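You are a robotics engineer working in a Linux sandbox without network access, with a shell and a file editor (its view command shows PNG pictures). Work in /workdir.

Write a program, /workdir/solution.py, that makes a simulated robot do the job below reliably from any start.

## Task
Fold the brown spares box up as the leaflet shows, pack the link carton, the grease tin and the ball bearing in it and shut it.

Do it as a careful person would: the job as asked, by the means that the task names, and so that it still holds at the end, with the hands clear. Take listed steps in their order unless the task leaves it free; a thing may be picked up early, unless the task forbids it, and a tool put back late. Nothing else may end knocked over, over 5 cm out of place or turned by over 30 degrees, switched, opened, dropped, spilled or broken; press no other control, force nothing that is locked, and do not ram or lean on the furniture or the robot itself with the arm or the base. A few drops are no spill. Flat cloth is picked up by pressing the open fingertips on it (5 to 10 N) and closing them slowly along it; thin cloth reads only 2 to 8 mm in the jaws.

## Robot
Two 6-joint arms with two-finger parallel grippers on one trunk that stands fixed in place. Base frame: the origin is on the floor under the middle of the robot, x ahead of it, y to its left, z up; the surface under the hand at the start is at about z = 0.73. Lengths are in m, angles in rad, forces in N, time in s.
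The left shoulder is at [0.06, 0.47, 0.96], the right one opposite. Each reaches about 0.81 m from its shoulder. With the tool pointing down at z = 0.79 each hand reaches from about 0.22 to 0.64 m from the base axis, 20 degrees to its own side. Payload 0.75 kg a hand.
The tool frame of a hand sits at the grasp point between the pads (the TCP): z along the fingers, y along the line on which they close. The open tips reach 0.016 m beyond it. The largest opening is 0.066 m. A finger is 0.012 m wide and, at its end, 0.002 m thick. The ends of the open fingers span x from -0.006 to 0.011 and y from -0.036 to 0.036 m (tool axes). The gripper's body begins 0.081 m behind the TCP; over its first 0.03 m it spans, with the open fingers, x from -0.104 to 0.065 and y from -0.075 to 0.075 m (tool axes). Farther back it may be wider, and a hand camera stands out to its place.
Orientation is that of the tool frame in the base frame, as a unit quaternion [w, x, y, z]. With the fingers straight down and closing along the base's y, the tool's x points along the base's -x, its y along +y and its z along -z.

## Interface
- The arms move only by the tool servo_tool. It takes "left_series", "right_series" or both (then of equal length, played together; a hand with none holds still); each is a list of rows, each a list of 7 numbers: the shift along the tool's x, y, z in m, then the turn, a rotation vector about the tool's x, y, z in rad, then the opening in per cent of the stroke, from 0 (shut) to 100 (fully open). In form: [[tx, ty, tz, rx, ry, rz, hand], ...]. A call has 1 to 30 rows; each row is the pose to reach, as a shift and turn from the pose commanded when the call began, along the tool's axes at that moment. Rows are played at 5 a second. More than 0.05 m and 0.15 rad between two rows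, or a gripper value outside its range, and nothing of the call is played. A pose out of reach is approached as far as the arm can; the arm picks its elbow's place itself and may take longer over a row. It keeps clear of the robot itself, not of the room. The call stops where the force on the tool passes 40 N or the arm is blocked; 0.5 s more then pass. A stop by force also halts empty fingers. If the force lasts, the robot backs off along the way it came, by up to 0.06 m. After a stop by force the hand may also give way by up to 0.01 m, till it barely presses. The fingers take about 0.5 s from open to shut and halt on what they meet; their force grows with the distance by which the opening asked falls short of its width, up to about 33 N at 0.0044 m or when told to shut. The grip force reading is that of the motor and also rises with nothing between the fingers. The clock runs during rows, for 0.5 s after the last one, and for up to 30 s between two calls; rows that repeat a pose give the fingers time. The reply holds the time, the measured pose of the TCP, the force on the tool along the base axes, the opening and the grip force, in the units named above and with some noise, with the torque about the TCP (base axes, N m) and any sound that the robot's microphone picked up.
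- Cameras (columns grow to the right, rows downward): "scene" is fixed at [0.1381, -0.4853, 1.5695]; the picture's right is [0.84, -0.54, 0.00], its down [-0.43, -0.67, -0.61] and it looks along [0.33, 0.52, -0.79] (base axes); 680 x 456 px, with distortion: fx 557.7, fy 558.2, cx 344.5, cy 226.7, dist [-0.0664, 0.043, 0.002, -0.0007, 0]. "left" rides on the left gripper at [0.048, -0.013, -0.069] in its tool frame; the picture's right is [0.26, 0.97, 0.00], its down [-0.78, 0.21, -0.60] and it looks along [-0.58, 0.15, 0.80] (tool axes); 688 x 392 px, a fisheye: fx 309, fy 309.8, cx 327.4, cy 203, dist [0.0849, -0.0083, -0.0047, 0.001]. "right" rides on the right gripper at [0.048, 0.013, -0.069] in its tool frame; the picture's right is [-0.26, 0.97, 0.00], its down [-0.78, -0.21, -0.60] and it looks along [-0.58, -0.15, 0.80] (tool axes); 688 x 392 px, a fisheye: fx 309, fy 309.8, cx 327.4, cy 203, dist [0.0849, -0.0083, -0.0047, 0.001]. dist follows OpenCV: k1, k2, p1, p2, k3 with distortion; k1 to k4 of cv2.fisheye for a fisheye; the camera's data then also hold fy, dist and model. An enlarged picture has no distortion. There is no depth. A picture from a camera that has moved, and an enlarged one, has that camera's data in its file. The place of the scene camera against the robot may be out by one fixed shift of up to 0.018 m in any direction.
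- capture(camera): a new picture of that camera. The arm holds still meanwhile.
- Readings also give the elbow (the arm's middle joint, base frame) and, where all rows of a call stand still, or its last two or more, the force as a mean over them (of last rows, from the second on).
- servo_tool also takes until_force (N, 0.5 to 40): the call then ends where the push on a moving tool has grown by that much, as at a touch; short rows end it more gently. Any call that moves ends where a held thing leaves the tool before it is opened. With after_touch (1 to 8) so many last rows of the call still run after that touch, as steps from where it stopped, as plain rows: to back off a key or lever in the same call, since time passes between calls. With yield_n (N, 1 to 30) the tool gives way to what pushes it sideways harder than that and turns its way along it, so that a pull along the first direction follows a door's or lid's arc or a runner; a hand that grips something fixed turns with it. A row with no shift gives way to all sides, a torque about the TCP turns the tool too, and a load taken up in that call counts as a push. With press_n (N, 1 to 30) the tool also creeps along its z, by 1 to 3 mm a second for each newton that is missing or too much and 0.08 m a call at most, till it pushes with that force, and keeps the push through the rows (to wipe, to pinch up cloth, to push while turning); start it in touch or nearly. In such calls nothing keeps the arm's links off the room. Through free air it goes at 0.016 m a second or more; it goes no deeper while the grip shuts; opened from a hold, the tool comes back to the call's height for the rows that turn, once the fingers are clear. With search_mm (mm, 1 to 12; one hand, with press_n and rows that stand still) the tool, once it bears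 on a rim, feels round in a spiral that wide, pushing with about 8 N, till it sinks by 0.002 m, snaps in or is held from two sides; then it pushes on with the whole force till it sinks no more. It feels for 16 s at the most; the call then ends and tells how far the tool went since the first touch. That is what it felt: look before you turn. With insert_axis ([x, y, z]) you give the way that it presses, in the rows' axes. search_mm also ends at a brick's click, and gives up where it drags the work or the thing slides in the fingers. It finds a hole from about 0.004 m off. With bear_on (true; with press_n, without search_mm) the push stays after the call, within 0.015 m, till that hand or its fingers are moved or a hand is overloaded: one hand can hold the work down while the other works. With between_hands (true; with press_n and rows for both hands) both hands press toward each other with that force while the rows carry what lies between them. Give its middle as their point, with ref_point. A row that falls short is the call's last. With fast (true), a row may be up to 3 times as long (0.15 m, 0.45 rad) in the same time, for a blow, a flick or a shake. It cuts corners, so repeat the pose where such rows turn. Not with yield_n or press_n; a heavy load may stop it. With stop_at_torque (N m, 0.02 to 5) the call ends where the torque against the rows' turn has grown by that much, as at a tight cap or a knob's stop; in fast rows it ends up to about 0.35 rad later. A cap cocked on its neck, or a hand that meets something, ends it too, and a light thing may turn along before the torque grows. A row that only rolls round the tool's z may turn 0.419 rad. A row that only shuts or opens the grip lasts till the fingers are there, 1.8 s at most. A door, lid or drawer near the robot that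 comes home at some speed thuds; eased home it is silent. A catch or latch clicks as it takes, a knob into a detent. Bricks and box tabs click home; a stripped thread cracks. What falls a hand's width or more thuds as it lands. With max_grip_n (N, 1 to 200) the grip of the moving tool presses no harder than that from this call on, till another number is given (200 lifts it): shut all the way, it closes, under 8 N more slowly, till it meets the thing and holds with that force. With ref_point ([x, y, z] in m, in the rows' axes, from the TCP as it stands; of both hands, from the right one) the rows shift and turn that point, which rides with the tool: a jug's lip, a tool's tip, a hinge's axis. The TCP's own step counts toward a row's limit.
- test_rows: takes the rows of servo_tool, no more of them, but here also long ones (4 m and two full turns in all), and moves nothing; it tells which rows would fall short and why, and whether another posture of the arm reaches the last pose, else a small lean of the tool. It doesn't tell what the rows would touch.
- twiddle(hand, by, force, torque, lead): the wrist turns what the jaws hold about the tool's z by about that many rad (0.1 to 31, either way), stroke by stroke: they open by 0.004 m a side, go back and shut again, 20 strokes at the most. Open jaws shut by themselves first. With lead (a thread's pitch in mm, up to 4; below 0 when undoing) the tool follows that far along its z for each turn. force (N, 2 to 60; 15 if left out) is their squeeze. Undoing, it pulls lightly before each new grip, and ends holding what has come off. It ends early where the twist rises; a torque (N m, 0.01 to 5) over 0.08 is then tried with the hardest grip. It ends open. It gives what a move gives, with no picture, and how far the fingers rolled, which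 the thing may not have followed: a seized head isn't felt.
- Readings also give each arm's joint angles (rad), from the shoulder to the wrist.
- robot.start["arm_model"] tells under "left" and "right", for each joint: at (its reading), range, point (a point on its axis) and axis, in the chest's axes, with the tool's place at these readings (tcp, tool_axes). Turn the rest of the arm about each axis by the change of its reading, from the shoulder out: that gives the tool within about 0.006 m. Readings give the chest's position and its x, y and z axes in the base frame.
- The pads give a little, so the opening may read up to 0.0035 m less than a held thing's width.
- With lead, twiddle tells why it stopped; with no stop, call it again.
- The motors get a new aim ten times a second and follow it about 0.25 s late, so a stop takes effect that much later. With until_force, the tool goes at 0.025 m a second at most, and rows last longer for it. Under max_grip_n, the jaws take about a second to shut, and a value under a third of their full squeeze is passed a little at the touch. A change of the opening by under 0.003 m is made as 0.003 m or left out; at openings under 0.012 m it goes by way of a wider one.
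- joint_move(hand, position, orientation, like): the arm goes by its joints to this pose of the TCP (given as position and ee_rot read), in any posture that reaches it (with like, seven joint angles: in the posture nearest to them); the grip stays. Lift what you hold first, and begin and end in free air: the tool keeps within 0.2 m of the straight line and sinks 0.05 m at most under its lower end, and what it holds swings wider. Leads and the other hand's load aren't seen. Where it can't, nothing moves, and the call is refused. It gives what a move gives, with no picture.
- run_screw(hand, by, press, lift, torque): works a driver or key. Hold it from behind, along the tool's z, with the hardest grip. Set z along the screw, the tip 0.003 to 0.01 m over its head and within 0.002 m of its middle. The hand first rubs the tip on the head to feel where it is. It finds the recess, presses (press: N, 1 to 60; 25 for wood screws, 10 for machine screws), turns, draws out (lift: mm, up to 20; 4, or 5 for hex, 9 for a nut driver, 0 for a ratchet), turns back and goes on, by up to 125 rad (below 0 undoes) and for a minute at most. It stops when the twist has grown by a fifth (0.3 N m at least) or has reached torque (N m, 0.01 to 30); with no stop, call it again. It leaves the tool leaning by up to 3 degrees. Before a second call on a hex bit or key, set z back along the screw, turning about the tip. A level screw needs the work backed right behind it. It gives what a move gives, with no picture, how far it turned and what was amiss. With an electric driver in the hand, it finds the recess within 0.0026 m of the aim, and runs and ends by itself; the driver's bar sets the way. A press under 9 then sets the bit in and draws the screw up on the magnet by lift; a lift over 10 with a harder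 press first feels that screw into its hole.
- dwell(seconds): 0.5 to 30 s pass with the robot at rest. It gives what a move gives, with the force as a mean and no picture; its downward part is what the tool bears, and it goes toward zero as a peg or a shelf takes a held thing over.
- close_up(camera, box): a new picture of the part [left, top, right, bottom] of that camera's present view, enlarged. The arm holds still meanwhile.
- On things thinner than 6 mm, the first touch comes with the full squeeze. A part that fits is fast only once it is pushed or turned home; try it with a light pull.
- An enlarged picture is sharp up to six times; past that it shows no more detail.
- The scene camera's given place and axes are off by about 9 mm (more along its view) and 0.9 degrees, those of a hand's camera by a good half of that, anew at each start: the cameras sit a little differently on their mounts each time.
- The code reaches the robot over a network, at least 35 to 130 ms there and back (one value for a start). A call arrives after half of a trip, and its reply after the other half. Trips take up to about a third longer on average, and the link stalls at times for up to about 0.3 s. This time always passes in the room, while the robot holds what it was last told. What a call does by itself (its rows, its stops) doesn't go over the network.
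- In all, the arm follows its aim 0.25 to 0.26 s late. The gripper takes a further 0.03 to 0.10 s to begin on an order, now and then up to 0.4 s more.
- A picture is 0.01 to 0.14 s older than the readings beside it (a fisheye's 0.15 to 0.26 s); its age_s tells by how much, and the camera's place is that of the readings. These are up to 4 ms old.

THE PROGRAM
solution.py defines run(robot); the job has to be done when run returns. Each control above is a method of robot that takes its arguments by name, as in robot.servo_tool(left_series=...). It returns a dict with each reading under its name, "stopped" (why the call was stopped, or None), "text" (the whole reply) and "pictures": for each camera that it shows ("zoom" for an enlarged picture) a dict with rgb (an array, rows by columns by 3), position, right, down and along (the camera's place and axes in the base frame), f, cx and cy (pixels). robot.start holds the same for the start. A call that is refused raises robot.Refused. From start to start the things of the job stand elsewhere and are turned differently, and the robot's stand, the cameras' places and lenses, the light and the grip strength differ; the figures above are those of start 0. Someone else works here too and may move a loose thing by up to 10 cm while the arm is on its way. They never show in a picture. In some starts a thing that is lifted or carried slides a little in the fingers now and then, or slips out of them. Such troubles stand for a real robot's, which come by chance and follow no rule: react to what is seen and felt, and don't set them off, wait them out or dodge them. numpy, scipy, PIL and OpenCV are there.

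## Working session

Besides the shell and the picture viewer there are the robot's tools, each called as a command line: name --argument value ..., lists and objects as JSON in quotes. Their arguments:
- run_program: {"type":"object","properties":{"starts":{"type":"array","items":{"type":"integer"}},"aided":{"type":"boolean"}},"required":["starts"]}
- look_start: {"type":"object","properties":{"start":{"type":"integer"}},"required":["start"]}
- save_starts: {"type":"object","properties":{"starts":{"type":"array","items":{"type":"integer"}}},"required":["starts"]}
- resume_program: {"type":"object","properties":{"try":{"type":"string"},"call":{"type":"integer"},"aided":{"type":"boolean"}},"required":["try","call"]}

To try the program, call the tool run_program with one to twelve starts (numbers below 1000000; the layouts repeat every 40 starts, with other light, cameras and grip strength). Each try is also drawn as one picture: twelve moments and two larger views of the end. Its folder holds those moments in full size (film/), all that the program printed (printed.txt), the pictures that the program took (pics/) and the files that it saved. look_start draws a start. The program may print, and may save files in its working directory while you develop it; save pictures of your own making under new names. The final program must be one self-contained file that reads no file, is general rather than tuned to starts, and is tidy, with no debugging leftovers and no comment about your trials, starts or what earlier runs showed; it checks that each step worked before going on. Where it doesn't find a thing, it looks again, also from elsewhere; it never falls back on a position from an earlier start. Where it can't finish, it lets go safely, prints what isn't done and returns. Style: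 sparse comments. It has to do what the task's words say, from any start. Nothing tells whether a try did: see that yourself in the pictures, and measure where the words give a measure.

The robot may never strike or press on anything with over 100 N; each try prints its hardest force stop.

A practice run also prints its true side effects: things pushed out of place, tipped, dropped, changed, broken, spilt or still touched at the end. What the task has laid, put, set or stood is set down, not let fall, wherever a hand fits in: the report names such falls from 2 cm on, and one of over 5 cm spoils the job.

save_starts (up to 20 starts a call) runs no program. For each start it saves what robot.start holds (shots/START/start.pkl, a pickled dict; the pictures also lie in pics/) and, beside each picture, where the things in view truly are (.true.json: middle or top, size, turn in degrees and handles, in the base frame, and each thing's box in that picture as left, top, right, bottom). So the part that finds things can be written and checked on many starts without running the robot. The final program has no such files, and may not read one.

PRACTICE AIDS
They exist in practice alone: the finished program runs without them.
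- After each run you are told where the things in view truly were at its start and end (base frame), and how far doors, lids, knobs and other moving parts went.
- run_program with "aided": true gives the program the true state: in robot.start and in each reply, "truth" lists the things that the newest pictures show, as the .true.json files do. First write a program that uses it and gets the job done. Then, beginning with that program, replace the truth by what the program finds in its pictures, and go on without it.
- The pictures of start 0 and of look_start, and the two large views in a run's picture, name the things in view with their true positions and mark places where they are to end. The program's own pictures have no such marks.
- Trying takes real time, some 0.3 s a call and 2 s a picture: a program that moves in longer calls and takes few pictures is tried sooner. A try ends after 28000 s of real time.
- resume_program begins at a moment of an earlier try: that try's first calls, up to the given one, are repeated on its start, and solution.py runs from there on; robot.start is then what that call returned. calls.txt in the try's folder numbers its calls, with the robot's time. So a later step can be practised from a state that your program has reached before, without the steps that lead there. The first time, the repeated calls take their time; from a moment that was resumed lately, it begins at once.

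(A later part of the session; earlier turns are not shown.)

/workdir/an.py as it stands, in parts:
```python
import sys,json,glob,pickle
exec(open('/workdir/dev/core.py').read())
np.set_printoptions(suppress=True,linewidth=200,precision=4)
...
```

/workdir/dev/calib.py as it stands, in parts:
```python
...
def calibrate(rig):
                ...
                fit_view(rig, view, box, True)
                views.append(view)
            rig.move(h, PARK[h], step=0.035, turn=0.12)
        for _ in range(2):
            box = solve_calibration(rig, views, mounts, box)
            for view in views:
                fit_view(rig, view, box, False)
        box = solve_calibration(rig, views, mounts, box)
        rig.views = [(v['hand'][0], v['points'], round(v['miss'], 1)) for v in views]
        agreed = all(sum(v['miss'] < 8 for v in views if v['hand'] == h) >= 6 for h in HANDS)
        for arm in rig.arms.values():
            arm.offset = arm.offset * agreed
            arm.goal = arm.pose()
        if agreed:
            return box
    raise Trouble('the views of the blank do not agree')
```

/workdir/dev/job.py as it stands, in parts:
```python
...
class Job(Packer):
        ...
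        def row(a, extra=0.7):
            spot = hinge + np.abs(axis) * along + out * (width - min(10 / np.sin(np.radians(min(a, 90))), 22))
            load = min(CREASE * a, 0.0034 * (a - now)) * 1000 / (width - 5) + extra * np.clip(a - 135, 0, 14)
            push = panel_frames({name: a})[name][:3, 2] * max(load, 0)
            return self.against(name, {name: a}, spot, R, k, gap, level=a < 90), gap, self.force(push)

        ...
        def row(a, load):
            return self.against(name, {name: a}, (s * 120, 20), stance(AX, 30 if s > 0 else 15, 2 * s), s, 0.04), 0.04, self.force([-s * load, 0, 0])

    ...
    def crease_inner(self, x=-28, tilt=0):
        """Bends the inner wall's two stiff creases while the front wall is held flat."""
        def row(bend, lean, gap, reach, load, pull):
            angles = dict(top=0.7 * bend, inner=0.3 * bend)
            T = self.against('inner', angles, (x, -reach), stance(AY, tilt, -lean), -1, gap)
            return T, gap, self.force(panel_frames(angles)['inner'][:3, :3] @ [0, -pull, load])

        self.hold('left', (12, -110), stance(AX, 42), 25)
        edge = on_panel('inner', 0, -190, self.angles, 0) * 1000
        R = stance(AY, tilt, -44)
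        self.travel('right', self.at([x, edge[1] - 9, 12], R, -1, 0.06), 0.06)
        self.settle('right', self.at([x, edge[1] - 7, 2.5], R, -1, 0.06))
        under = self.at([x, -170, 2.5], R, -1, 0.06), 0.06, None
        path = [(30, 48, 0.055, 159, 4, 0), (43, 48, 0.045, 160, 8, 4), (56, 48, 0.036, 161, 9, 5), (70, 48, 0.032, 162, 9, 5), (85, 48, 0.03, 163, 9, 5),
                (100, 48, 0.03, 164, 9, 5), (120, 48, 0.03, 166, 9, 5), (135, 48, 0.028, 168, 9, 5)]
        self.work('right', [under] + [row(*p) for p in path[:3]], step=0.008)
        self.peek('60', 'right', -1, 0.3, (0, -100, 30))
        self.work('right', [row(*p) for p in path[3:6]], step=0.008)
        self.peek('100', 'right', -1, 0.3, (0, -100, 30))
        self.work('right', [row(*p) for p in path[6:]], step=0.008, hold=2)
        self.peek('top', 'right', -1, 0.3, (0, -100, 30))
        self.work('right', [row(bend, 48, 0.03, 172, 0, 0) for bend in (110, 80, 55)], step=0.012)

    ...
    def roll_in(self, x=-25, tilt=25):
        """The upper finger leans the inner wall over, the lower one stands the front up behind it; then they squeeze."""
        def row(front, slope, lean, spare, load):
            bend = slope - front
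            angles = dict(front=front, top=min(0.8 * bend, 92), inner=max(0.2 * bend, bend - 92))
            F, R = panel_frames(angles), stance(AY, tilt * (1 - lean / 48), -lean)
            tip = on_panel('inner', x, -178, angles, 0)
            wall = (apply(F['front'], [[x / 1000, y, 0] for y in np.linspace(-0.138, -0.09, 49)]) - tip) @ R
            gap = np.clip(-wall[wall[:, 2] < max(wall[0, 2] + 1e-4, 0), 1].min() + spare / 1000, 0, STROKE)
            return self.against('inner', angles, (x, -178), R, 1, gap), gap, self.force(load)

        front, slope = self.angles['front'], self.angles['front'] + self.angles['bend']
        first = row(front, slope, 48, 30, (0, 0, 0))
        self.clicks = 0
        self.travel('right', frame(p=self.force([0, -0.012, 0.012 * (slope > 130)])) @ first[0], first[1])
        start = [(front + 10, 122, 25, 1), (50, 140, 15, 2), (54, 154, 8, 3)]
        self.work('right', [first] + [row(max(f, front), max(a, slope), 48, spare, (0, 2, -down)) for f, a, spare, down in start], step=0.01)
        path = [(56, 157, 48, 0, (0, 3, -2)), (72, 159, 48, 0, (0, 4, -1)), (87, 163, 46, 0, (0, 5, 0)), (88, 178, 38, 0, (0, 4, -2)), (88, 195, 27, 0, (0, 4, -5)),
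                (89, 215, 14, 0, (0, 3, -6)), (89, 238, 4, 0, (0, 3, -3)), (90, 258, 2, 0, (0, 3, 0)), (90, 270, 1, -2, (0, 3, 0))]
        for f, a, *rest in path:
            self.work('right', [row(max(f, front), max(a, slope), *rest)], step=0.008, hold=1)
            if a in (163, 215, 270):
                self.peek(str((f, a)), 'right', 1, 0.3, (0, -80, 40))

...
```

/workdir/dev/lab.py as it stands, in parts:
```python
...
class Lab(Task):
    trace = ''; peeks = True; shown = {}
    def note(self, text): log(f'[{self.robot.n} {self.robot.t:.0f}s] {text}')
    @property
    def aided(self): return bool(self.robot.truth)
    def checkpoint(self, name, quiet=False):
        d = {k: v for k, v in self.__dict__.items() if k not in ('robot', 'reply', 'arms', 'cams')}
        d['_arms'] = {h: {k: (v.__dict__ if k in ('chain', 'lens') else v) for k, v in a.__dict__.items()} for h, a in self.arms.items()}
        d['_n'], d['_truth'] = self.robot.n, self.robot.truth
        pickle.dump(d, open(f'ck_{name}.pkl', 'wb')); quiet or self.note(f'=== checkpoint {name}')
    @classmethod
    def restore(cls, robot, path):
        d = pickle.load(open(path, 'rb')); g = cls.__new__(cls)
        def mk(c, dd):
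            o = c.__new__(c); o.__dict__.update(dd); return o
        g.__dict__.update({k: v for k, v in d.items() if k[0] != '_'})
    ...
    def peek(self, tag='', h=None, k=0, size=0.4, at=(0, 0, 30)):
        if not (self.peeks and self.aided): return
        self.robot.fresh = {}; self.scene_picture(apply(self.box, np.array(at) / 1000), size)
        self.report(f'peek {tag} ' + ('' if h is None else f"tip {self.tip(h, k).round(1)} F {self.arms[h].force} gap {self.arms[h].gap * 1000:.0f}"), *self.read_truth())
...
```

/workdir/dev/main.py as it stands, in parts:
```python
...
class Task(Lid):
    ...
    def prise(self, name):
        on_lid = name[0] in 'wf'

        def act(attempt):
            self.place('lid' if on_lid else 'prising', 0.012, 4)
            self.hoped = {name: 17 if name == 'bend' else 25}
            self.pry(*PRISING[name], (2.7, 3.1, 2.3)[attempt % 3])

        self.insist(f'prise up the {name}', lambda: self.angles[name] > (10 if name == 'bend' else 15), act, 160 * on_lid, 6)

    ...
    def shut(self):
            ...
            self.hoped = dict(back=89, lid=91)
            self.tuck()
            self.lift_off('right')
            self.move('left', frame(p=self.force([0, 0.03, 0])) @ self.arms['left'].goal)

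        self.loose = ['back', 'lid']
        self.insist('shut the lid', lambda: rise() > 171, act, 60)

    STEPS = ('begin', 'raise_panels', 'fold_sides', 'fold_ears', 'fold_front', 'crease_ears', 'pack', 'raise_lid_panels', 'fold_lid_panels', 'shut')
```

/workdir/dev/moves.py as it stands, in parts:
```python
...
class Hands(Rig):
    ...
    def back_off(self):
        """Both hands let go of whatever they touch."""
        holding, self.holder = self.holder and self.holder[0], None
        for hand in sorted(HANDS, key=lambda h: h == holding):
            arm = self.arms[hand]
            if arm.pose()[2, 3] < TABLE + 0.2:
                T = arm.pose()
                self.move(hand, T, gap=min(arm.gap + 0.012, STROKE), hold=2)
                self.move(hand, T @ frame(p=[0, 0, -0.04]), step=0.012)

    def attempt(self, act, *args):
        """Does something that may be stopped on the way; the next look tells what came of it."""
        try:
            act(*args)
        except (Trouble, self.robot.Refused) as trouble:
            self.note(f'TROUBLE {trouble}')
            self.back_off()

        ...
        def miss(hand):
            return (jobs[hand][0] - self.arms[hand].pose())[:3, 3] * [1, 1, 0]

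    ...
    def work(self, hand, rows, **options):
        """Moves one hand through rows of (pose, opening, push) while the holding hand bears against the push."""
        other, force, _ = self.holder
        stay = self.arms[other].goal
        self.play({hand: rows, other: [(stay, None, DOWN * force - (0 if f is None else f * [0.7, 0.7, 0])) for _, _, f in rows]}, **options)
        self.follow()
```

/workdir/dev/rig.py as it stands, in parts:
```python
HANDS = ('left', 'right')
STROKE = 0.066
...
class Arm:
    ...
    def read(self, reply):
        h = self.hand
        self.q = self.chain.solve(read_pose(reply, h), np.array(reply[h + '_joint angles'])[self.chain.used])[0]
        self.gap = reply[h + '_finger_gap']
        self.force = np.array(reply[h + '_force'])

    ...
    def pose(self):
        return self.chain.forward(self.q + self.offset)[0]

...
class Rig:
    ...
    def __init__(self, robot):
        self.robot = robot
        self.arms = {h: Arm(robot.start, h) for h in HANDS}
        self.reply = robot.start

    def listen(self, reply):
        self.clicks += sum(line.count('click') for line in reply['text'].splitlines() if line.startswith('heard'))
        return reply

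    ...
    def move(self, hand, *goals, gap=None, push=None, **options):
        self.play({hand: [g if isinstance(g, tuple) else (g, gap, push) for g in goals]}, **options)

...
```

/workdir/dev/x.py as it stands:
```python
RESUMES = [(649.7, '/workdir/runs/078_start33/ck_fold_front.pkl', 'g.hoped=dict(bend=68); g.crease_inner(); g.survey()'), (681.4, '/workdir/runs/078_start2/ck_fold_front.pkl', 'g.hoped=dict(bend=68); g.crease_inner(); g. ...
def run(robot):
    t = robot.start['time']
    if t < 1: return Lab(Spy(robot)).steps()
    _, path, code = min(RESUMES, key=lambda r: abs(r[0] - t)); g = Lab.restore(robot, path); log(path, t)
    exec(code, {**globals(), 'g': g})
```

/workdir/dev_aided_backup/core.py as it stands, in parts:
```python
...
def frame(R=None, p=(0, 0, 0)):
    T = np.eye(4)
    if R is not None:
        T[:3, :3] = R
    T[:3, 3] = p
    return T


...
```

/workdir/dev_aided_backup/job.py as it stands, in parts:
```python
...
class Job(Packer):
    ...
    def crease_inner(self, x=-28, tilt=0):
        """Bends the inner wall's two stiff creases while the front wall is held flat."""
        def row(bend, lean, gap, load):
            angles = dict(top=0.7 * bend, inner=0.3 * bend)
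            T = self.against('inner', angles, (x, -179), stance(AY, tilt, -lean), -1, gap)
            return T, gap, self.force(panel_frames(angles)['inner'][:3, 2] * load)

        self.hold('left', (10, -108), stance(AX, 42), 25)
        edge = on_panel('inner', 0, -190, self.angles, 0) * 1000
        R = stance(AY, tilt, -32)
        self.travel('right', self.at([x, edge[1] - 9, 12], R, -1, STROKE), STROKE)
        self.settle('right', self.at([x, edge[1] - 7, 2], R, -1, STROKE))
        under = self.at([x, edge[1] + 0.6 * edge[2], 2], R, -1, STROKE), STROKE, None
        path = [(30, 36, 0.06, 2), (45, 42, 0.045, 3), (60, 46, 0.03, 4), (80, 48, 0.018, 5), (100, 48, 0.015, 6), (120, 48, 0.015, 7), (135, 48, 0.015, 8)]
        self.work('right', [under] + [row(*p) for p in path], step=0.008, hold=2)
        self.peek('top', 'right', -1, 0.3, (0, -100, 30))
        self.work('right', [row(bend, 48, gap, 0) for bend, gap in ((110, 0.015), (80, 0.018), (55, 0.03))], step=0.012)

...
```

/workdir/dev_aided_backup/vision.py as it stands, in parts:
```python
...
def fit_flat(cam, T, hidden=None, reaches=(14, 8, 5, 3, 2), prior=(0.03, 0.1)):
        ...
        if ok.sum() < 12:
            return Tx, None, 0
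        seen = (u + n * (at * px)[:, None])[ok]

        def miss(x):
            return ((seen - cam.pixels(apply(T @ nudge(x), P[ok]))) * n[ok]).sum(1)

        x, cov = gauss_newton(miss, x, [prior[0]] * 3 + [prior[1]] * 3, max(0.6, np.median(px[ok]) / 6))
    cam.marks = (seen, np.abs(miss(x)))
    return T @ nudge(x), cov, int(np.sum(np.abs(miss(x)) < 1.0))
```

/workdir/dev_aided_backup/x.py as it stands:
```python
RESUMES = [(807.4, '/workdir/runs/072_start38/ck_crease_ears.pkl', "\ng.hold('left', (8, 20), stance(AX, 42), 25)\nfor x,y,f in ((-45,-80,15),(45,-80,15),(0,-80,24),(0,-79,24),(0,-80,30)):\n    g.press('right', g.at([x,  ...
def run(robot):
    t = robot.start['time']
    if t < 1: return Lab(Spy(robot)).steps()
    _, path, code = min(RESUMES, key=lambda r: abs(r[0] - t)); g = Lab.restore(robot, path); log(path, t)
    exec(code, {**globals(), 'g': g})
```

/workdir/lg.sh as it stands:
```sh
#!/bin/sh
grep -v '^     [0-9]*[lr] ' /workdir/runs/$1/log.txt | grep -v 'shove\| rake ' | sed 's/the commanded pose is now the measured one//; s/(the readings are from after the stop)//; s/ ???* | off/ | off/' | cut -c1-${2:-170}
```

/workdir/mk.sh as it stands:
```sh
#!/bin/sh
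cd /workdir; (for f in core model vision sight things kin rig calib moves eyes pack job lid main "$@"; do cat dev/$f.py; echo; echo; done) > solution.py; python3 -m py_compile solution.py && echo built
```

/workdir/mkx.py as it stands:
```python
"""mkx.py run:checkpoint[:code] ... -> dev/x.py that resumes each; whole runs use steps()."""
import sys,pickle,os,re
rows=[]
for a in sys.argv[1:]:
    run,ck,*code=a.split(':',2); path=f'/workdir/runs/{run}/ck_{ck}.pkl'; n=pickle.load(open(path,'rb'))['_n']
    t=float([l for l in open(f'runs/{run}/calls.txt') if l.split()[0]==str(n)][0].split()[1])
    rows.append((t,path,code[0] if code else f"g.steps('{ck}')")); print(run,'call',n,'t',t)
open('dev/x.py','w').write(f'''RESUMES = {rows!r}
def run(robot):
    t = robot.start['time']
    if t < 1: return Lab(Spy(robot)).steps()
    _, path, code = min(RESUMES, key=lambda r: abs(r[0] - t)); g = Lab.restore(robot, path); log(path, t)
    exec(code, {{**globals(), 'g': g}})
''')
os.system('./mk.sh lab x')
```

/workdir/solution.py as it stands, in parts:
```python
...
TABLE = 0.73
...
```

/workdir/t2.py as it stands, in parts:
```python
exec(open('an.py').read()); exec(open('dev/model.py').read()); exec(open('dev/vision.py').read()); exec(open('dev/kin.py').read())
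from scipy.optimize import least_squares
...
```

```bash
cd /workdir; cat dev/sight.py
```

```text
RANGES = {'side-': (-3, 150), 'side+': (-3, 150), 'bear-': (-70, 140), 'bear+': (-70, 140), 'fear-': (-70, 140), 'fear+': (-70, 140),
          'front': (0, 96), 'bend': (-3, 186), 'back': (0, 93), 'lid': (-3, 99), 'wing-': (-3, 150), 'wing+': (-3, 150), 'flap': (-3, 120)}
LINKED = {'side-': ('bear-', 'fear-'), 'side+': ('bear+', 'fear+'), 'front': ('bend',), 'back': ('lid',)}


def hinges(angles):
    """Shares the inner wall's bend between its two creases, which lie too close together to be told apart."""
    top = np.interp(angles['bend'], (-20, 20, 50, 68, 110, 180, 200), (-3, 3, 36, 48, 55, 90, 100))
    return {**angles, 'top': top, 'inner': angles['bend'] - top}


def contour_samples(spacing=10.0):
    """Points along each panel's cut edges and crease: panel number, place, outward normal, whether cut. And a map of the panels."""
    out, chart = [], np.full((300, 560), 255, np.uint8)
    for j, (parent, at, axis, outline, cut) in enumerate(PANELS.values()):
        V = np.array(outline, float)
        cv2.fillPoly(chart, [np.round((V + (150, 205))[:, ::-1] * 8).astype(np.int32)], j, shift=3)
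        for i, (a, b) in enumerate(zip(V, np.roll(V, -1, 0))):
            if i in cut or (parent and np.abs((np.array([a, b]) - at) @ [axis[1], -axis[0]]).max() < 0.1):
                n = unit([b[1] - a[1], a[0] - b[0]])
                n *= np.sign(n @ (a - V.mean(0)))
                m = max(1, round(np.linalg.norm(b - a) / spacing))
                out += [(j, [*(a + (b - a) * (k + 0.5) / m) / 1000, CARD / 2000, 1], [*n, 0, 0], i in cut) for k in range(m)]
    return [np.array(column) for column in zip(*out)] + [chart]


OWNER, SPOT, OUTWARD, CUT, CHART = contour_samples()


def normed(v):
    return v / np.maximum(np.linalg.norm(v, axis=-1, keepdims=True), 1e-9)


def placed_panels(box, angles):
    return box @ np.stack(np.broadcast_arrays(*panel_frames(hinges(angles)).values()), -3).reshape(-1, len(PANELS), 4, 4)


def first_hit(F, eye, P):
    """How far behind each point (m) the ray through it first meets a panel."""
    F, d = F.astype(np.float32), (P - eye).astype(np.float32)
    e = ((eye.astype(np.float32) - F[..., None, :3, 3]) @ F[..., :3, :3] * 1000 + np.float32([150.5, 205.5, -CARD / 2])).swapaxes(-1, -2)
    local = F[..., :3, :3].swapaxes(-1, -2) @ d.swapaxes(-1, -2)[:, None]
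    t = -e[:, :, 2] / (local[:, :, 2] + 1e-9)
    x, y = (np.clip(e[:, :, k] + t * local[:, :, k], 0, CHART.shape[k] - 1).astype(np.int32) for k in (0, 1))
    t[(CHART[x, y] != np.arange(len(PANELS))[:, None]) | (t < 0)] = np.inf
    return (t.min(1) / 1000 - 1) * np.linalg.norm(d, axis=-1)


class Sight:
    """A picture, prepared for judging how well a shape of the box fits it."""

    def __init__(self, cam):
        self.cam, self.eye = cam, cam.T[:3, 3]
        im = cv2.GaussianBlur(cam.rgb.astype(np.float32), (0, 0), 0.8) + 3
        warmth = np.log(im[..., 0] / im[..., 2])
        card, _ = card_mask(cam.rgb)
        warmth -= np.median(warmth[card]) if card.any() else 0.55
        card = np.clip(warmth / 0.3 + 1.3, 0, 1) * np.clip(3.5 - warmth / 0.2, 0, 1) * np.clip((im[..., 0] / im[..., 1] - 0.92) / 0.1, 0, 1)
        light = np.log(im.mean(2) + 10)
        gx, gy = np.gradient(light, axis=1), np.gradient(light, axis=0)
        self.steps = cv2.GaussianBlur(np.dstack([gx * gx, gx * gy, gy * gy]), (0, 0), 1.1)
        rows, cols = np.indices(light.shape)
        self.shown = (in_picture(cam, np.dstack([cols, rows])) & ~cam.hidden).astype(np.float32)
        self.card = {blur: cv2.GaussianBlur(card * self.shown, (0, 0), blur) / (cv2.GaussianBlur(self.shown, (0, 0), blur) + 1e-4) for blur in (0.5, 3, 8)}

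    def contours(self, F):
        """Each edge point where the picture should show it, the way out of its panel, and what lies beyond it: 1 the room, 2 card, 0 not to be seen."""
        own = F[:, OWNER]
        P, N, Z = (own @ SPOT[..., None])[..., :3, 0], (own @ OUTWARD[..., None])[..., :3, 0], own[..., :3, 2]
        out = normed(np.cross(P - self.eye, np.cross(N, Z)))
        out *= np.where((out * N).sum(-1, keepdims=True) < 0, -1, 1)
        here, beyond = np.split(first_hit(F, self.eye, np.concatenate([P, P + out * 0.004], 1)), 2, 1)
        kind = (here > -0.002) * np.where(np.isinf(beyond), 1, 2 * (beyond > 0.008))
        rim = (kind == 1) | ~CUT | (((P - self.eye) * N).sum(-1) > 0)
        return P + out * (np.abs((out * Z).sum(-1)) * rim * CARD / 2000)[..., None], out, kind

    def pixels(self, P, out):
        uv = self.cam.project(P)
        return uv, normed(self.cam.project(P + out * 0.001) - uv)

    def step(self, uv, n):
        J = sample(self.steps, uv)
        return np.sqrt(np.maximum(J[..., 0] * n[..., 0] ** 2 + 2 * J[..., 1] * n[..., 0] * n[..., 1] + J[..., 2] * n[..., 1] ** 2, 0))

    def evidence(self, P, out, kind, blur=0.5):
        """For each edge point, how strongly the picture bears it out."""
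        uv, n = self.pixels(P, out)
        inside, outside = (sample(self.card[blur], uv + n * k * (blur + 1.2)) for k in (-1, 1))
        fit = inside - outside
        if blur < 1:
            step = self.step(uv, n)
            fit = np.where(kind == 1, fit, inside * outside * step**2 / (step**2 + 0.03**2))
        return (fit - 0.3) * sample(self.shown, uv) * ((kind == 1) | (kind > 0) & (blur < 1))

    def find_edges(self, P, out, kind, reach):
        """Where the picture shows the edge near each point, with its direction and a weight."""
        uv, n = self.pixels(P, out)
        steps = np.arange(-reach - 1, reach + 1.1, 0.5)
        line = uv[:, None] + steps[:, None] * n[:, None]
        card = sample(self.card[0.5], line)
        step = self.step(line, n[:, None]) * card
        at, size = steepest(np.where(kind[:, None] == 1, card, -(np.cumsum(step, 1) - step / 2) * 2) , steps)
        weight = np.clip(size / 0.15 - 0.4, 0, 1) * np.where(kind == 1, 1, 0.5 * (kind == 2)) * sample(self.shown, line).min(1)
        return uv + n * at[:, None], n, weight


def support(sights, box, angles):
    F = placed_panels(box, angles)
    return sum(s.evidence(*s.contours(F)) for s in sights)


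def shift_box(sights, box, angles, reach, turn, blur):
    """The best place of the box in this shape, on a grid round box."""
    shifts = np.linspace(-reach, reach, 2 * int(reach * 700 / blur) + 1)
    x, y = (g.ravel() for g in np.meshgrid(shifts, shifts))
    moves = np.column_stack([x, y, 0 * x])[:, None]
    best = (-np.inf, box)
    for yaw in np.linspace(-turn, turn, 2 * int(turn * 2.4 / blur) + 1):
        turned, score = box @ planar(0, 0, yaw, 0), 0
        for s in sights:
            P, out, kind = (v[0] for v in s.contours(placed_panels(turned, angles)))
            score = score + (s.evidence(P[kind == 1] + moves, out[kind == 1], kind[kind == 1], blur)).sum(1)
        if np.max(score) > best[0]:
            best = (np.max(score), frame(p=moves[np.argmax(score), 0]) @ turned)
    return best[1]


def scan_hinges(sights, box, angles, guesses, names, thorough):
    """Tries each hinge through its range, and linked ones together. An angle far from all guesses needs more evidence."""
    def scan(*groups):
        grids = np.meshgrid(*[values for _, values in groups])
        trial = {name: grid.ravel() for (linked, _), grid in zip(groups, grids) for name in linked}
        doubt = sum(np.min([np.minimum(np.abs(a - g[name]) / 5, 5) for g in guesses], 0) for name, a in trial.items())
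        parts = [{name: a[i:i + 100] for name, a in trial.items()} for i in range(0, len(doubt), 100)]
        best = np.argmax(np.concatenate([support(sights, box, {**angles, **part}).sum(1) for part in parts]) - doubt)
        angles.update({name: a[best] for name, a in trial.items()})

    angles = dict(angles)
    for name in names:
        children = [n for n in LINKED.get(name, ()) if n in names]
        if children and thorough:
            scan(([name], np.arange(*RANGES[name], 3)), (children, np.arange(*RANGES[children[0]], 5)))
        scan(([name], np.r_[np.arange(*RANGES[name], 3), angles[name], [g[name] for g in guesses]]))
        if len(children) == 1 and angles[name] > 5:
            scan(*[([n], angles[n] + np.arange(-15, 16, 3)) for n in (name, *children)])
    return angles


def refine_box(sights, box, angles, reaches, names=()):
    """Least squares on the edges: the box's place, its angles and a little slack for each camera."""
    prior = np.r_[0.02, 0.02, 0.1, np.full(len(names), 0.12), np.tile([0.001] * 3 + [0.005] * 3, len(sights))]

    def unpack(x):
        return box @ planar(x[0], x[1], np.degrees(x[2]), 0), {**angles, **{n: angles[n] + np.degrees(a) for n, a in zip(names, x[3:])}}

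    def residual(x):
        F = placed_panels(*unpack(x))[0]
        out = []
        for s, slack, (k, local, seen, n, weight) in zip(sights, x[3 + len(names):].reshape(-1, 6), found):
            uv = s.cam.pixels((inv(s.cam.T @ nudge(slack)) @ F[OWNER[k]] @ local)[:, :3, 0])
            out.append(((seen - uv) * n).sum(1) * weight)
        return np.concatenate(out)

    x = np.zeros(len(prior))
    for reach in reaches:
        F, found = placed_panels(*unpack(x)), []
        for s, slack in zip(sights, x[3 + len(names):].reshape(-1, 6)):
            P, out, kind = (v[0] for v in s.contours(F))
            seen, n, weight = s.find_edges(apply(s.cam.T @ inv(nudge(slack)) @ inv(s.cam.T), P), out, kind, reach)
            k = weight > 0.1
            found.append((k, np.linalg.solve(F[0, OWNER[k]], np.insert(P[k], 3, 1, 1)[..., None]), seen[k], n[k], weight[k]))
        x, _ = gauss_newton(residual, x, prior, max(1.0, reach / 3), 2)
    return unpack(x)


def fit_box(cams, box, guesses, names):
    """The box's place and the named angles in these pictures, and the share of its visible edges that they bear out."""
    def coarse(B, angles, wide):
        B = shift_box(sights, B, angles, 0.14, 40, 8) if wide else B
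        B, _ = refine_box(sights, shift_box(sights, B, angles, 0.03, 6, 3), angles, (5, 3))
        return support(sights, B, angles).sum(), B, angles

    def fine(B, angles, thorough):
        for full in (thorough, False):
            B, angles = refine_box(sights, B, scan_hinges(sights, B, angles, guesses, names, full), (3, 2), names)
        F = placed_panels(B, angles)
        fits = np.concatenate([s.evidence(*s.contours(F))[0] for s in sights])
        return fits.sum(), B, hinges(angles), np.sum(fits > 0.1) / max(np.sum(fits != 0), 60)

    def best(results):
        return max(results, key=lambda r: r[0])

    sights = [Sight(cam) for cam in cams]
    found = fine(*best(coarse(box, g, False) for g in guesses)[1:], False)
    if found[3] < 0.6:
        found = best([found, fine(*best(coarse(box, g, True) for g in guesses)[1:], False)])
    if found[3] < 0.93 and len(names) > 7:
        found = best([found, fine(*found[1:3], True), fine(box, guesses[0], True)])
    return found[1:]
```

```bash
cd /workdir; python3 - <<'E'
import re
p='dev/moves.py'; s=open(p).read()
s=re.sub(r"        self.peek\('(rolled|opened|lifted)', 'left', -k.*\n","",s); open(p,'w').write(s)
p='dev/job.py'; s=open(p).read()
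old=s[s.index("        self.work('right', [under] + [row(*p) for p in path[:3]]"):s.index("        self.peek('top', 'right', -1, 0.3, (0, -100, 30))")]
s=s.replace(old,"        self.work('right', [under] + [row(*p) for p in path], step=0.008, hold=2)\n")
open(p,'w').write(s)
p='dev/main.py'; s=open(p).read()
s=s.replace("(10 if name == 'bend' else 15)","(5 if name == 'bend' else 15)").replace("{name: 17 if name == 'bend' else 25}","{name: 13 if name == 'bend' else 25}")
open(p,'w').write(s)
E
python3 mkx.py "078_start33:fold_front:g.steps('fold_front','fold_front')"; ./lg.sh 083_start33; ./lg.sh 078_start14 | sed -n '/checkpoint fold_front/,/checkpoint crease_ears/p'
```

```text
built
078_start33 call 312 t 649.7
/workdir/runs/078_start33/ck_fold_front.pkl 649.7
[320 667s]   peek 60 tip [ -24.6 -147.9   30.4] F [ 1.  -4.3 -4.2] gap 37 | fear+=68 inner=48 top=36 | off 1 -2 0.6
[322 668s]   peek 100 tip [ -33.5 -121.1   40.4] F [-0.8 -4.9  2.6] gap 29 | inner=50 top=73 | off 0 -2 0.9
[324 670s]   peek top tip [ -33.8 -114.    36.5] F [ -8.1 -21.9  18. ] gap 29 | top=84 | off 1 -2 0.7
[333 688s]     fit 0.96
[333 688s]   look (0.410 0.094 2) | inner=26 top=43 | off 2 -2 0.6
[373 772s] === checkpoint fold_front
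[373 772s] crease the inner wall #0
[383 794s]   peek top tip [ -34.9 -108.8   34.9] F [-1.1 -3.6  3.8] gap 15 | fear+=74 fear-=74 inner=38 top=97 | off 0 -1 0.0
[392 812s]     fit 0.96
[392 812s]   look (0.410 0.094 0) | fear+=72 fear-=70 inner=19 top=49 | off 0 -1 0.6
[392 812s] raise the front wall #0
[402 836s]   peek lift tip [ -9.7 -95.8  82. ] F [-2.2 -9.4 -2.1] gap 2 | fear+=86 fear-=85 front=74 inner=5 side+=80 side-=78 top=21 | off 2 -2 0.9
[413 855s]     fit 0.96
[413 855s]   look (0.411 0.093 0) | fear+=72 fear-=70 front=35 inner=13 top=37 | off 2 -2 0.5
[413 855s] roll the inner wall in #0
[425 878s]   peek (87, 163) tip [-25.  -49.1  70.1] F [-2.5 -8.7  4.2] gap 56 | fear+=101 fear-=102 front=91 inner=19 top=47 | off 2 -2 0.3
[429 883s]   peek (89, 215) tip [-23.3 -50.1  45.4] F [-10.  -19.7  23.3] gap 39 | fear+=97 fear-=98 inner=79 side+=83 side-=83 top=29 | off 2 -3 0.4
  TEXT 431 stopped in row 3 (right hand): the held thing left the tool; 
[434 888s]   peek (90, 270) tip [-21.  -73.4  21.4] F [-2.3 -9.5 -0.7] gap 15 | fear+=90 fear-=90 inner=91 side+=89 side-=89 top=77 | off 2 -3 0.6
  TEXT 440 heard: click, click
[443 901s]   peek out tip [-43.9 -58.8  86.6] F [ 2.4  4.4 -2.8] gap 25 | inner=100 top=79 | off 2 -2 0.2
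[475 946s]     fit 0.94
[475 946s]   look (0.412 0.093 0) WRONG bend:189/179 | front=89 inner=91 top=88 | off 2 -2 0.3
[475 946s] === checkpoint crease_ears
```

resume_program --try "078_start33" --call 312 --aided true

```text
start 33: the program ran to its end; ended at 819 s after 100 calls; force stops 0; side effects: none; picture: runs/084_start33/film.png
truly, at the start (base frame, m): brown spares box middle [0.409, 0.002, 0.731], turned 20.0 degrees; link carton middle [0.621, -0.299, 0.739], turned -25.0 degrees; brown spares box inside top [0.409, 0.004, 0.733], turned 20.0 degrees; grease tin middle [0.455, -0.3, 0.739], turned 28.0 degrees; ball bearing middle [0.293, -0.247, 0.739], turned -70.0 degrees; brown spares box back wall middle [0.371, 0.107, 0.731], turned to -0.0 degrees (shut 90.0, open 0.0); brown spares box left back ear middle [0.271, 0.07, 0.731], turned to 0.0 degrees (shut 90.0, open 0.0); wheel fork middle [0.404, -0.539, 0.751], turned -88.0 degrees; brown spares box left side middle [0.309, -0.034, 0.731], turned to 0.0 degrees (shut 90.0, open 0.0); brown spares box lid middle [0.334, 0.207, 0.731], turned to 0.0 degrees (shut 90.0, open 0.0); brown spares box right back ear middle [0.471, 0.144, 0.731], turned to 0.0 degrees (shut 90.0, open 0.0); brown spares box left lid wing middle [0.243, 0.177, 0.731], turned to 0.0 degrees (shut 90.0, open 0.0); brown spares box right side middle [0.51, 0.039, 0.731], turned to -0.0 degrees (shut 90.0, open 0.0); wheel fork middle [0.274, -0.537, 0.751], turned -92.0 degrees; wheel fork middle [0.404, -0.609, 0.751], turned -93.0 degrees; brown spares box front wall middle [0.448, -0.103, 0.731], turned to -0.0 degrees (shut 90.0, open 0.0)
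truly, at the end (base frame, m): brown spares box middle [0.407, 0.102, 0.732], turned 3.0 degrees; link carton middle [0.534, -0.23, 0.739], turned -25.0 degrees; brown spares box inside top [0.407, 0.104, 0.733], turned 3.0 degrees; grease tin middle [0.455, -0.3, 0.739], turned 28.0 degrees; ball bearing middle [0.293, -0.247, 0.739], turned -70.0 degrees; wheel fork middle [0.274, -0.537, 0.751], turned -92.0 degrees; wheel fork middle [0.274, -0.611, 0.751], turned -87.0 degrees; polish bottle middle [0.4, 0.568, 0.77], turned -90.0 degrees; felt wheel middle [0.322, 0.604, 0.739], turned 90.0 degrees; wheel fork middle [0.404, -0.539, 0.751], turned -88.0 degrees; compound bar middle [0.405, 0.639, 0.766], turned -98.0 degrees; wheel fork middle [0.404, -0.609, 0.751], turned -93.0 degrees; felt wheel middle [0.322, 0.687, 0.739], turned 90.0 degrees; brown spares box lid flap middle [0.392, 0.422, 0.732], turned to 0.1 degrees (shut 90.0, open 0.0); compound bar middle [0.405, 0.707, 0.766], turned -84.0 degrees; brown spares box left lid wing middle [0.3, 0.318, 0.732], turned to 0.3 degrees (shut 90.0, open 0.0)
truly, parts that move: brown spares box back wall turns from 90 (shut) to 0 (open) degrees: -0 at the start, -0 to -0 on the way, 0 at the end; brown spares box left back ear turns from 90 (shut) to 0 (open) degrees: 0 at the start, 0 to 67.6 on the way, 67.6 at the end; brown spares box left side turns from 90 (shut) to 0 (open) degrees: 0 at the start, 0 to 91.6 on the way, 89.3 at the end; brown spares box lid turns from 90 (shut) to 0 (open) degrees: 0 at the start, 0 to 0 on the way, -0 at the end; brown spares box right back ear turns from 90 (shut) to 0 (open) degrees: 0 at the start, 0 to 72.1 on the way, 72 at the end; brown spares box left lid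 wing turns from 90 (shut) to 0 (open) degrees: 0 at the start, 0 to 0.3 on the way, 0.3 at the end; brown spares box right side turns from 90 (shut) to 0 (open) degrees: -0 at the start, -0 to 92 on the way, 89.3 at the end; brown spares box front wall turns from 90 (shut) to 0 (open) degrees: -0 at the start, -0 to 92.3 on the way, 89.4 at the end
done 412 819
```

```bash
cd /workdir; ./lg.sh 084_start33; python3 mkx.py "078_start2:fold_front:g.steps('fold_front','fold_front')" "078_start38:fold_front:g.steps('fold_front','fold_front')"
```

```text
/workdir/runs/078_start33/ck_fold_front.pkl 649.7
[312 650s] === checkpoint fold_front
[312 650s] crease the inner wall #0
[322 670s]   peek top tip [ -33.8 -113.3   36.5] F [ -6.1 -18.5  16.1] gap 27 | fear+=70 inner=48 top=85 | off 0 -2 0.7
[331 688s]     fit 0.97
[331 688s]   look (0.409 0.094 1) | inner=25 top=43 | off -0 -2 0.7
[331 688s] raise the front wall #0
[341 710s]   peek lift tip [ -9.2 -94.9  83. ] F [-1.9 -8.8 -2.5] gap 2 | fear+=86 fear-=86 front=76 inner=6 side+=79 side-=80 top=18 | off 2 -2 0.7
[352 729s]     fit 0.97
[352 729s]   look (0.410 0.093 1) | fear+=71 fear-=73 front=35 inner=16 top=33 | off 2 -2 0.9
[352 729s] roll the inner wall in #0
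[362 750s]   peek (87, 163) tip [-26.3 -50.3  68.9] F [ -4.9 -11.4   4.7] gap 56 | fear+=102 fear-=102 front=92 inner=25 top=43 | off 1 -4 0.7
[366 755s]   peek (89, 215) tip [-24.  -50.3  45.8] F [-10.1 -21.   22.5] gap 41 | fear+=96 fear-=96 inner=86 side+=82 side-=82 top=22 | off 1 -3 0.4
  TEXT 367 stopped in row 4 (right hand): the held thing left the tool; 
  TEXT 369 stopped in row 3 (right hand): the held thing left the tool; 
[372 762s]   peek (90, 270) tip [-21.  -77.4  22. ] F [ -5.5 -14.4   0.4] gap 12 | fear+=90 fear-=90 front=90 inner=103 side+=88 side-=88 top=70 | off 2 -3 0.6
[383 777s]   peek out tip [-45.6 -49.9  84.5] F [-1.2  0.3 -1.9] gap 25 | inner=105 top=74 | off 2 -3 0.7
  TEXT 389 heard: click, click
[412 819s]     fit 0.96
[412 819s]   look (0.414 0.097 2) WRONG fear-:82/90 bend:189/179 | inner=89 top=90 | off 1 -3 0.7
[412 819s] === checkpoint end
built
078_start2 call 334 t 681.4
078_start38 call 351 t 734.6
```

```bash
cd /workdir; python3 - <<'E'
p='dev/job.py'; s=open(p).read()
s=s.replace("""            if a in (163, 215, 270):
                self.peek(str((f, a)), 'right', 1, 0.3, (0, -80, 40))""","""            a in (163, 215, 270) and self.peek(str((f, a)), 'right', 1, 0.3, (0, -80, 40))""")
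open(p,'w').write(s)
p='dev/vision.py'; s=open(p).read()
s=s.replace("    cam.marks = (seen, np.abs(miss(x)))\n","")
open(p,'w').write(s)
p='dev/calib.py'; s=open(p).read()
s=s.replace("for v in views]\n        agreed","for v in views]  # dev\n        agreed")
open(p,'w').write(s)
p='dev/rig.py'; s=open(p).read()
s=s.replace("self.force = np.array(reply[h + '_force'])","self.force = np.array(reply[h + '_force'])  # dev")
open(p,'w').write(s)
p='dev/main.py'; s=open(p).read()
s=s[:s.index("\n    STEPS = (")]
open(p,'w').write(s)
p='dev/lab.py'; s=open(p).read()
s=s.replace("    trace = ''; peeks","    STEPS = ('begin', 'raise_panels', 'fold_sides', 'fold_ears', 'fold_front', 'crease_ears', 'pack', 'raise_lid_panels', 'fold_lid_panels', 'shut')\n    trace = ''; peeks")
open(p,'w').write(s)
E
cat > dev/head.py <<'E'
"""Folds a mailer box up from its flat blank, packs three things in it and shuts it.

The blank serves to calibrate both arms. Each later step is planned on a model of the hinged panels, which is fitted
to pictures from both hand cameras before and after it; a step that has not worked is repeated.
"""
E
cat > dev/run.py <<'E'
STAGES = (('finding the blank', [Task.begin]),
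          ('folding the box up', [Task.raise_panels, Task.fold_sides, Task.fold_ears, Task.fold_front, Task.crease_ears]),
          ('packing it', [Task.pack]),
          ('shutting it', [Task.raise_lid_panels, Task.fold_lid_panels, Task.shut]))


def run(robot):
    task = Task(robot)
    for done, (_, steps) in enumerate(STAGES):
        try:
            for step in steps:
                step(task)
        except task.mishaps as trouble:
            print(f'Stopped: {trouble}. Not done: ' + ', '.join(what for what, _ in STAGES[done:]) + '.')
            task.attempt(task.back_off)
            for hand in HANDS:
                task.attempt(task.park, hand)
            return
    print('The box is folded, packed and shut.')
E
cat > final.py <<'E'
"""Builds the clean solution.py."""
import re,py_compile,sys
out=[]
for f in 'head core model vision sight things kin rig calib moves eyes pack job lid main run'.split():
    lines=[l for l in open(f'/workdir/dev/{f}.py').read().rstrip().split('\n') if not re.search(r'self\.(peek|note)\(|# dev$',l)]
    out.append('\n'.join(lines))
s=out[0]+'\n'+'\n\n\n'.join(out[1:])+'\n'
L=s.split('\n')
for i,l in enumerate(L):
    m=re.match(r'(\s*except .*) as (\w+):$',l)
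    if m and m[2] not in ' '.join(L[i+1:i+4]): L[i]=m[1]+':'
s='\n'.join(L)
path=sys.argv[1] if sys.argv[1:] else '/workdir/solution.py'
open(path,'w').write(s); py_compile.compile(path,doraise=True)
names=re.findall(r'^\s*def (\w+)|^([A-Z_]+)\b.*=',s,re.M)
print('clean build',len(L),'lines; unused:',[n for a in names for n in a if n and n[0]!='_' and len(re.findall(r'\b'+n+r'\b',s))<2], 'long:',sum(len(l)>140 for l in L))
E
python3 - <<'E'
p='/workdir/dev/rig.py'; s=open(p).read()
s=s.replace("        self.robot = robot\n","        self.robot = robot\n")
s=s.replace("    def listen(self, reply):","""    @property
    def mishaps(self):
        return Trouble, self.robot.Refused, ValueError

    def listen(self, reply):""")
open(p,'w').write(s)
p='/workdir/dev/moves.py'; s=open(p).read()
s=s.replace("except (Trouble, self.robot.Refused) as trouble:\n            self.note(f'TROUBLE {trouble}')\n            self.back_off()","""except self.mishaps as trouble:
            self.note(f'TROUBLE {trouble!r}')
            self.back_off()""")
s=s.replace("""            if arm.pose()[2, 3] < TABLE + 0.2:
                T = arm.pose()
                self.move(hand, T, gap=min(arm.gap + 0.012, STROKE), hold=2)
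                self.move(hand, T @ frame(p=[0, 0, -0.04]), step=0.012)
""","""            T = arm.pose()
            if T[2, 3] < TABLE + 0.2:
                with suppress(*self.mishaps):
                    self.move(hand, T, gap=min(arm.gap + 0.012, STROKE), hold=2)
                with suppress(*self.mishaps):
                    self.move(hand, T @ frame(p=[0, 0, -0.04]), step=0.012)
""")
open(p,'w').write(s)
p='/workdir/dev/core.py'; s=open(p).read()
s=s.replace("import re\n","import re\nfrom contextlib import suppress\n")
open(p,'w').write(s)
E
python3 final.py /tmp/clean.py; ./mk.sh lab x
```

```text
clean build 1846 lines; unused: ['on_plane', 'run'] long: 12
built
```

run_program --starts '[2]' --aided true

```text
start 2: the program ran to its end; ended at 1485 s after 706 calls; force stops 0; side effects: none; picture: runs/085_start2/film.png
truly, at the start (base frame, m): brown spares box middle [0.466, 0.181, 0.731], turned 1.0 degrees; link carton middle [0.613, -0.127, 0.739], turned -173.0 degrees; brown spares box inside top [0.466, 0.183, 0.733], turned 1.0 degrees; grease tin middle [0.521, -0.08, 0.739], turned -31.0 degrees; ball bearing middle [0.438, -0.13, 0.739], turned 100.0 degrees; brown spares box back wall middle [0.465, 0.293, 0.731], turned to -0.0 degrees (shut 90.0, open 0.0); brown spares box left back ear middle [0.358, 0.291, 0.731], turned to 0.0 degrees (shut 90.0, open 0.0); brown spares box left side middle [0.359, 0.18, 0.731], turned to -0.0 degrees (shut 90.0, open 0.0); brown spares box right back ear middle [0.571, 0.294, 0.731], turned to 0.0 degrees (shut 90.0, open 0.0); brown spares box right side middle [0.573, 0.182, 0.731], turned to -0.0 degrees (shut 90.0, open 0.0); brown spares box lid middle [0.463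, 0.399, 0.731], turned to 0.0 degrees (shut 90.0, open 0.0); brown spares box front wall middle [0.468, 0.069, 0.731], turned to -0.0 degrees (shut 90.0, open 0.0); brown spares box left lid wing middle [0.367, 0.401, 0.731], turned to 0.0 degrees (shut 90.0, open 0.0); brown spares box left front ear middle [0.361, 0.067, 0.731], turned to -0.0 degrees (shut 90.0, open 0.0); brown spares box wall top middle [0.468, 0.041, 0.731], turned to -0.0 degrees (shut 90.0, open 0.0); brown spares box right lid wing middle [0.56, 0.404, 0.731], turned to 0.0 degrees (shut 90.0, open 0.0)
truly, at the end (base frame, m): brown spares box middle [0.434, -0.142, 0.731], turned -2.0 degrees; wheel fork middle [0.374, -0.461, 0.751], turned -87.0 degrees; wheel fork middle [0.374, -0.387, 0.751], turned -92.0 degrees; wheel fork middle [0.504, -0.459, 0.751], turned -93.0 degrees; polish bottle middle [0.5, 0.718, 0.77], turned -90.0 degrees; wheel fork middle [0.504, -0.389, 0.751], turned -88.0 degrees; brown spares box wall top middle [0.432, -0.225, 0.781], turned to 91.2 degrees (shut 90.0, open 0.0); brown spares box front wall middle [0.432, -0.228, 0.757], turned to 89.4 degrees (shut 90.0, open 0.0); brown spares box inner wall middle [0.432, -0.221, 0.757], turned to 87.9 degrees (shut 90.0, open 0.0); brown spares box lid flap middle [0.432, -0.217, 0.759], turned to 86.8 degrees (shut 90.0, open 0.0)
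truly, parts that move: brown spares box back wall turns from 90 (shut) to 0 (open) degrees: -0 at the start, -0.2 to 90.6 on the way, 87.8 at the end; brown spares box left back ear turns from 90 (shut) to 0 (open) degrees: 0 at the start, -70.2 to 172 on the way, 91.9 at the end; brown spares box left side turns from 90 (shut) to 0 (open) degrees: -0 at the start, -0 to 158.3 on the way, 89.7 at the end; brown spares box right back ear turns from 90 (shut) to 0 (open) degrees: 0 at the start, -70.7 to 172 on the way, 91.9 at the end; brown spares box right side turns from 90 (shut) to 0 (open) degrees: -0 at the start, -0 to 158.5 on the way, 89.7 at the end; brown spares box lid turns from 90 (shut) to 0 (open) degrees: 0 at the start, -1.2 to 93 on the way, 93 at the end; brown spares box front wall turns from 90 (shut) to 0 (open) degrees: -0 at the start, -0.1 to 92.3 on the way, 89.4 at the end; brown spares box left lid wing turns from 90 (shut) to 0 (open) degrees: 0 at the start, 0 to 172 on the way, 101.7 at the end
done 706 1485
```

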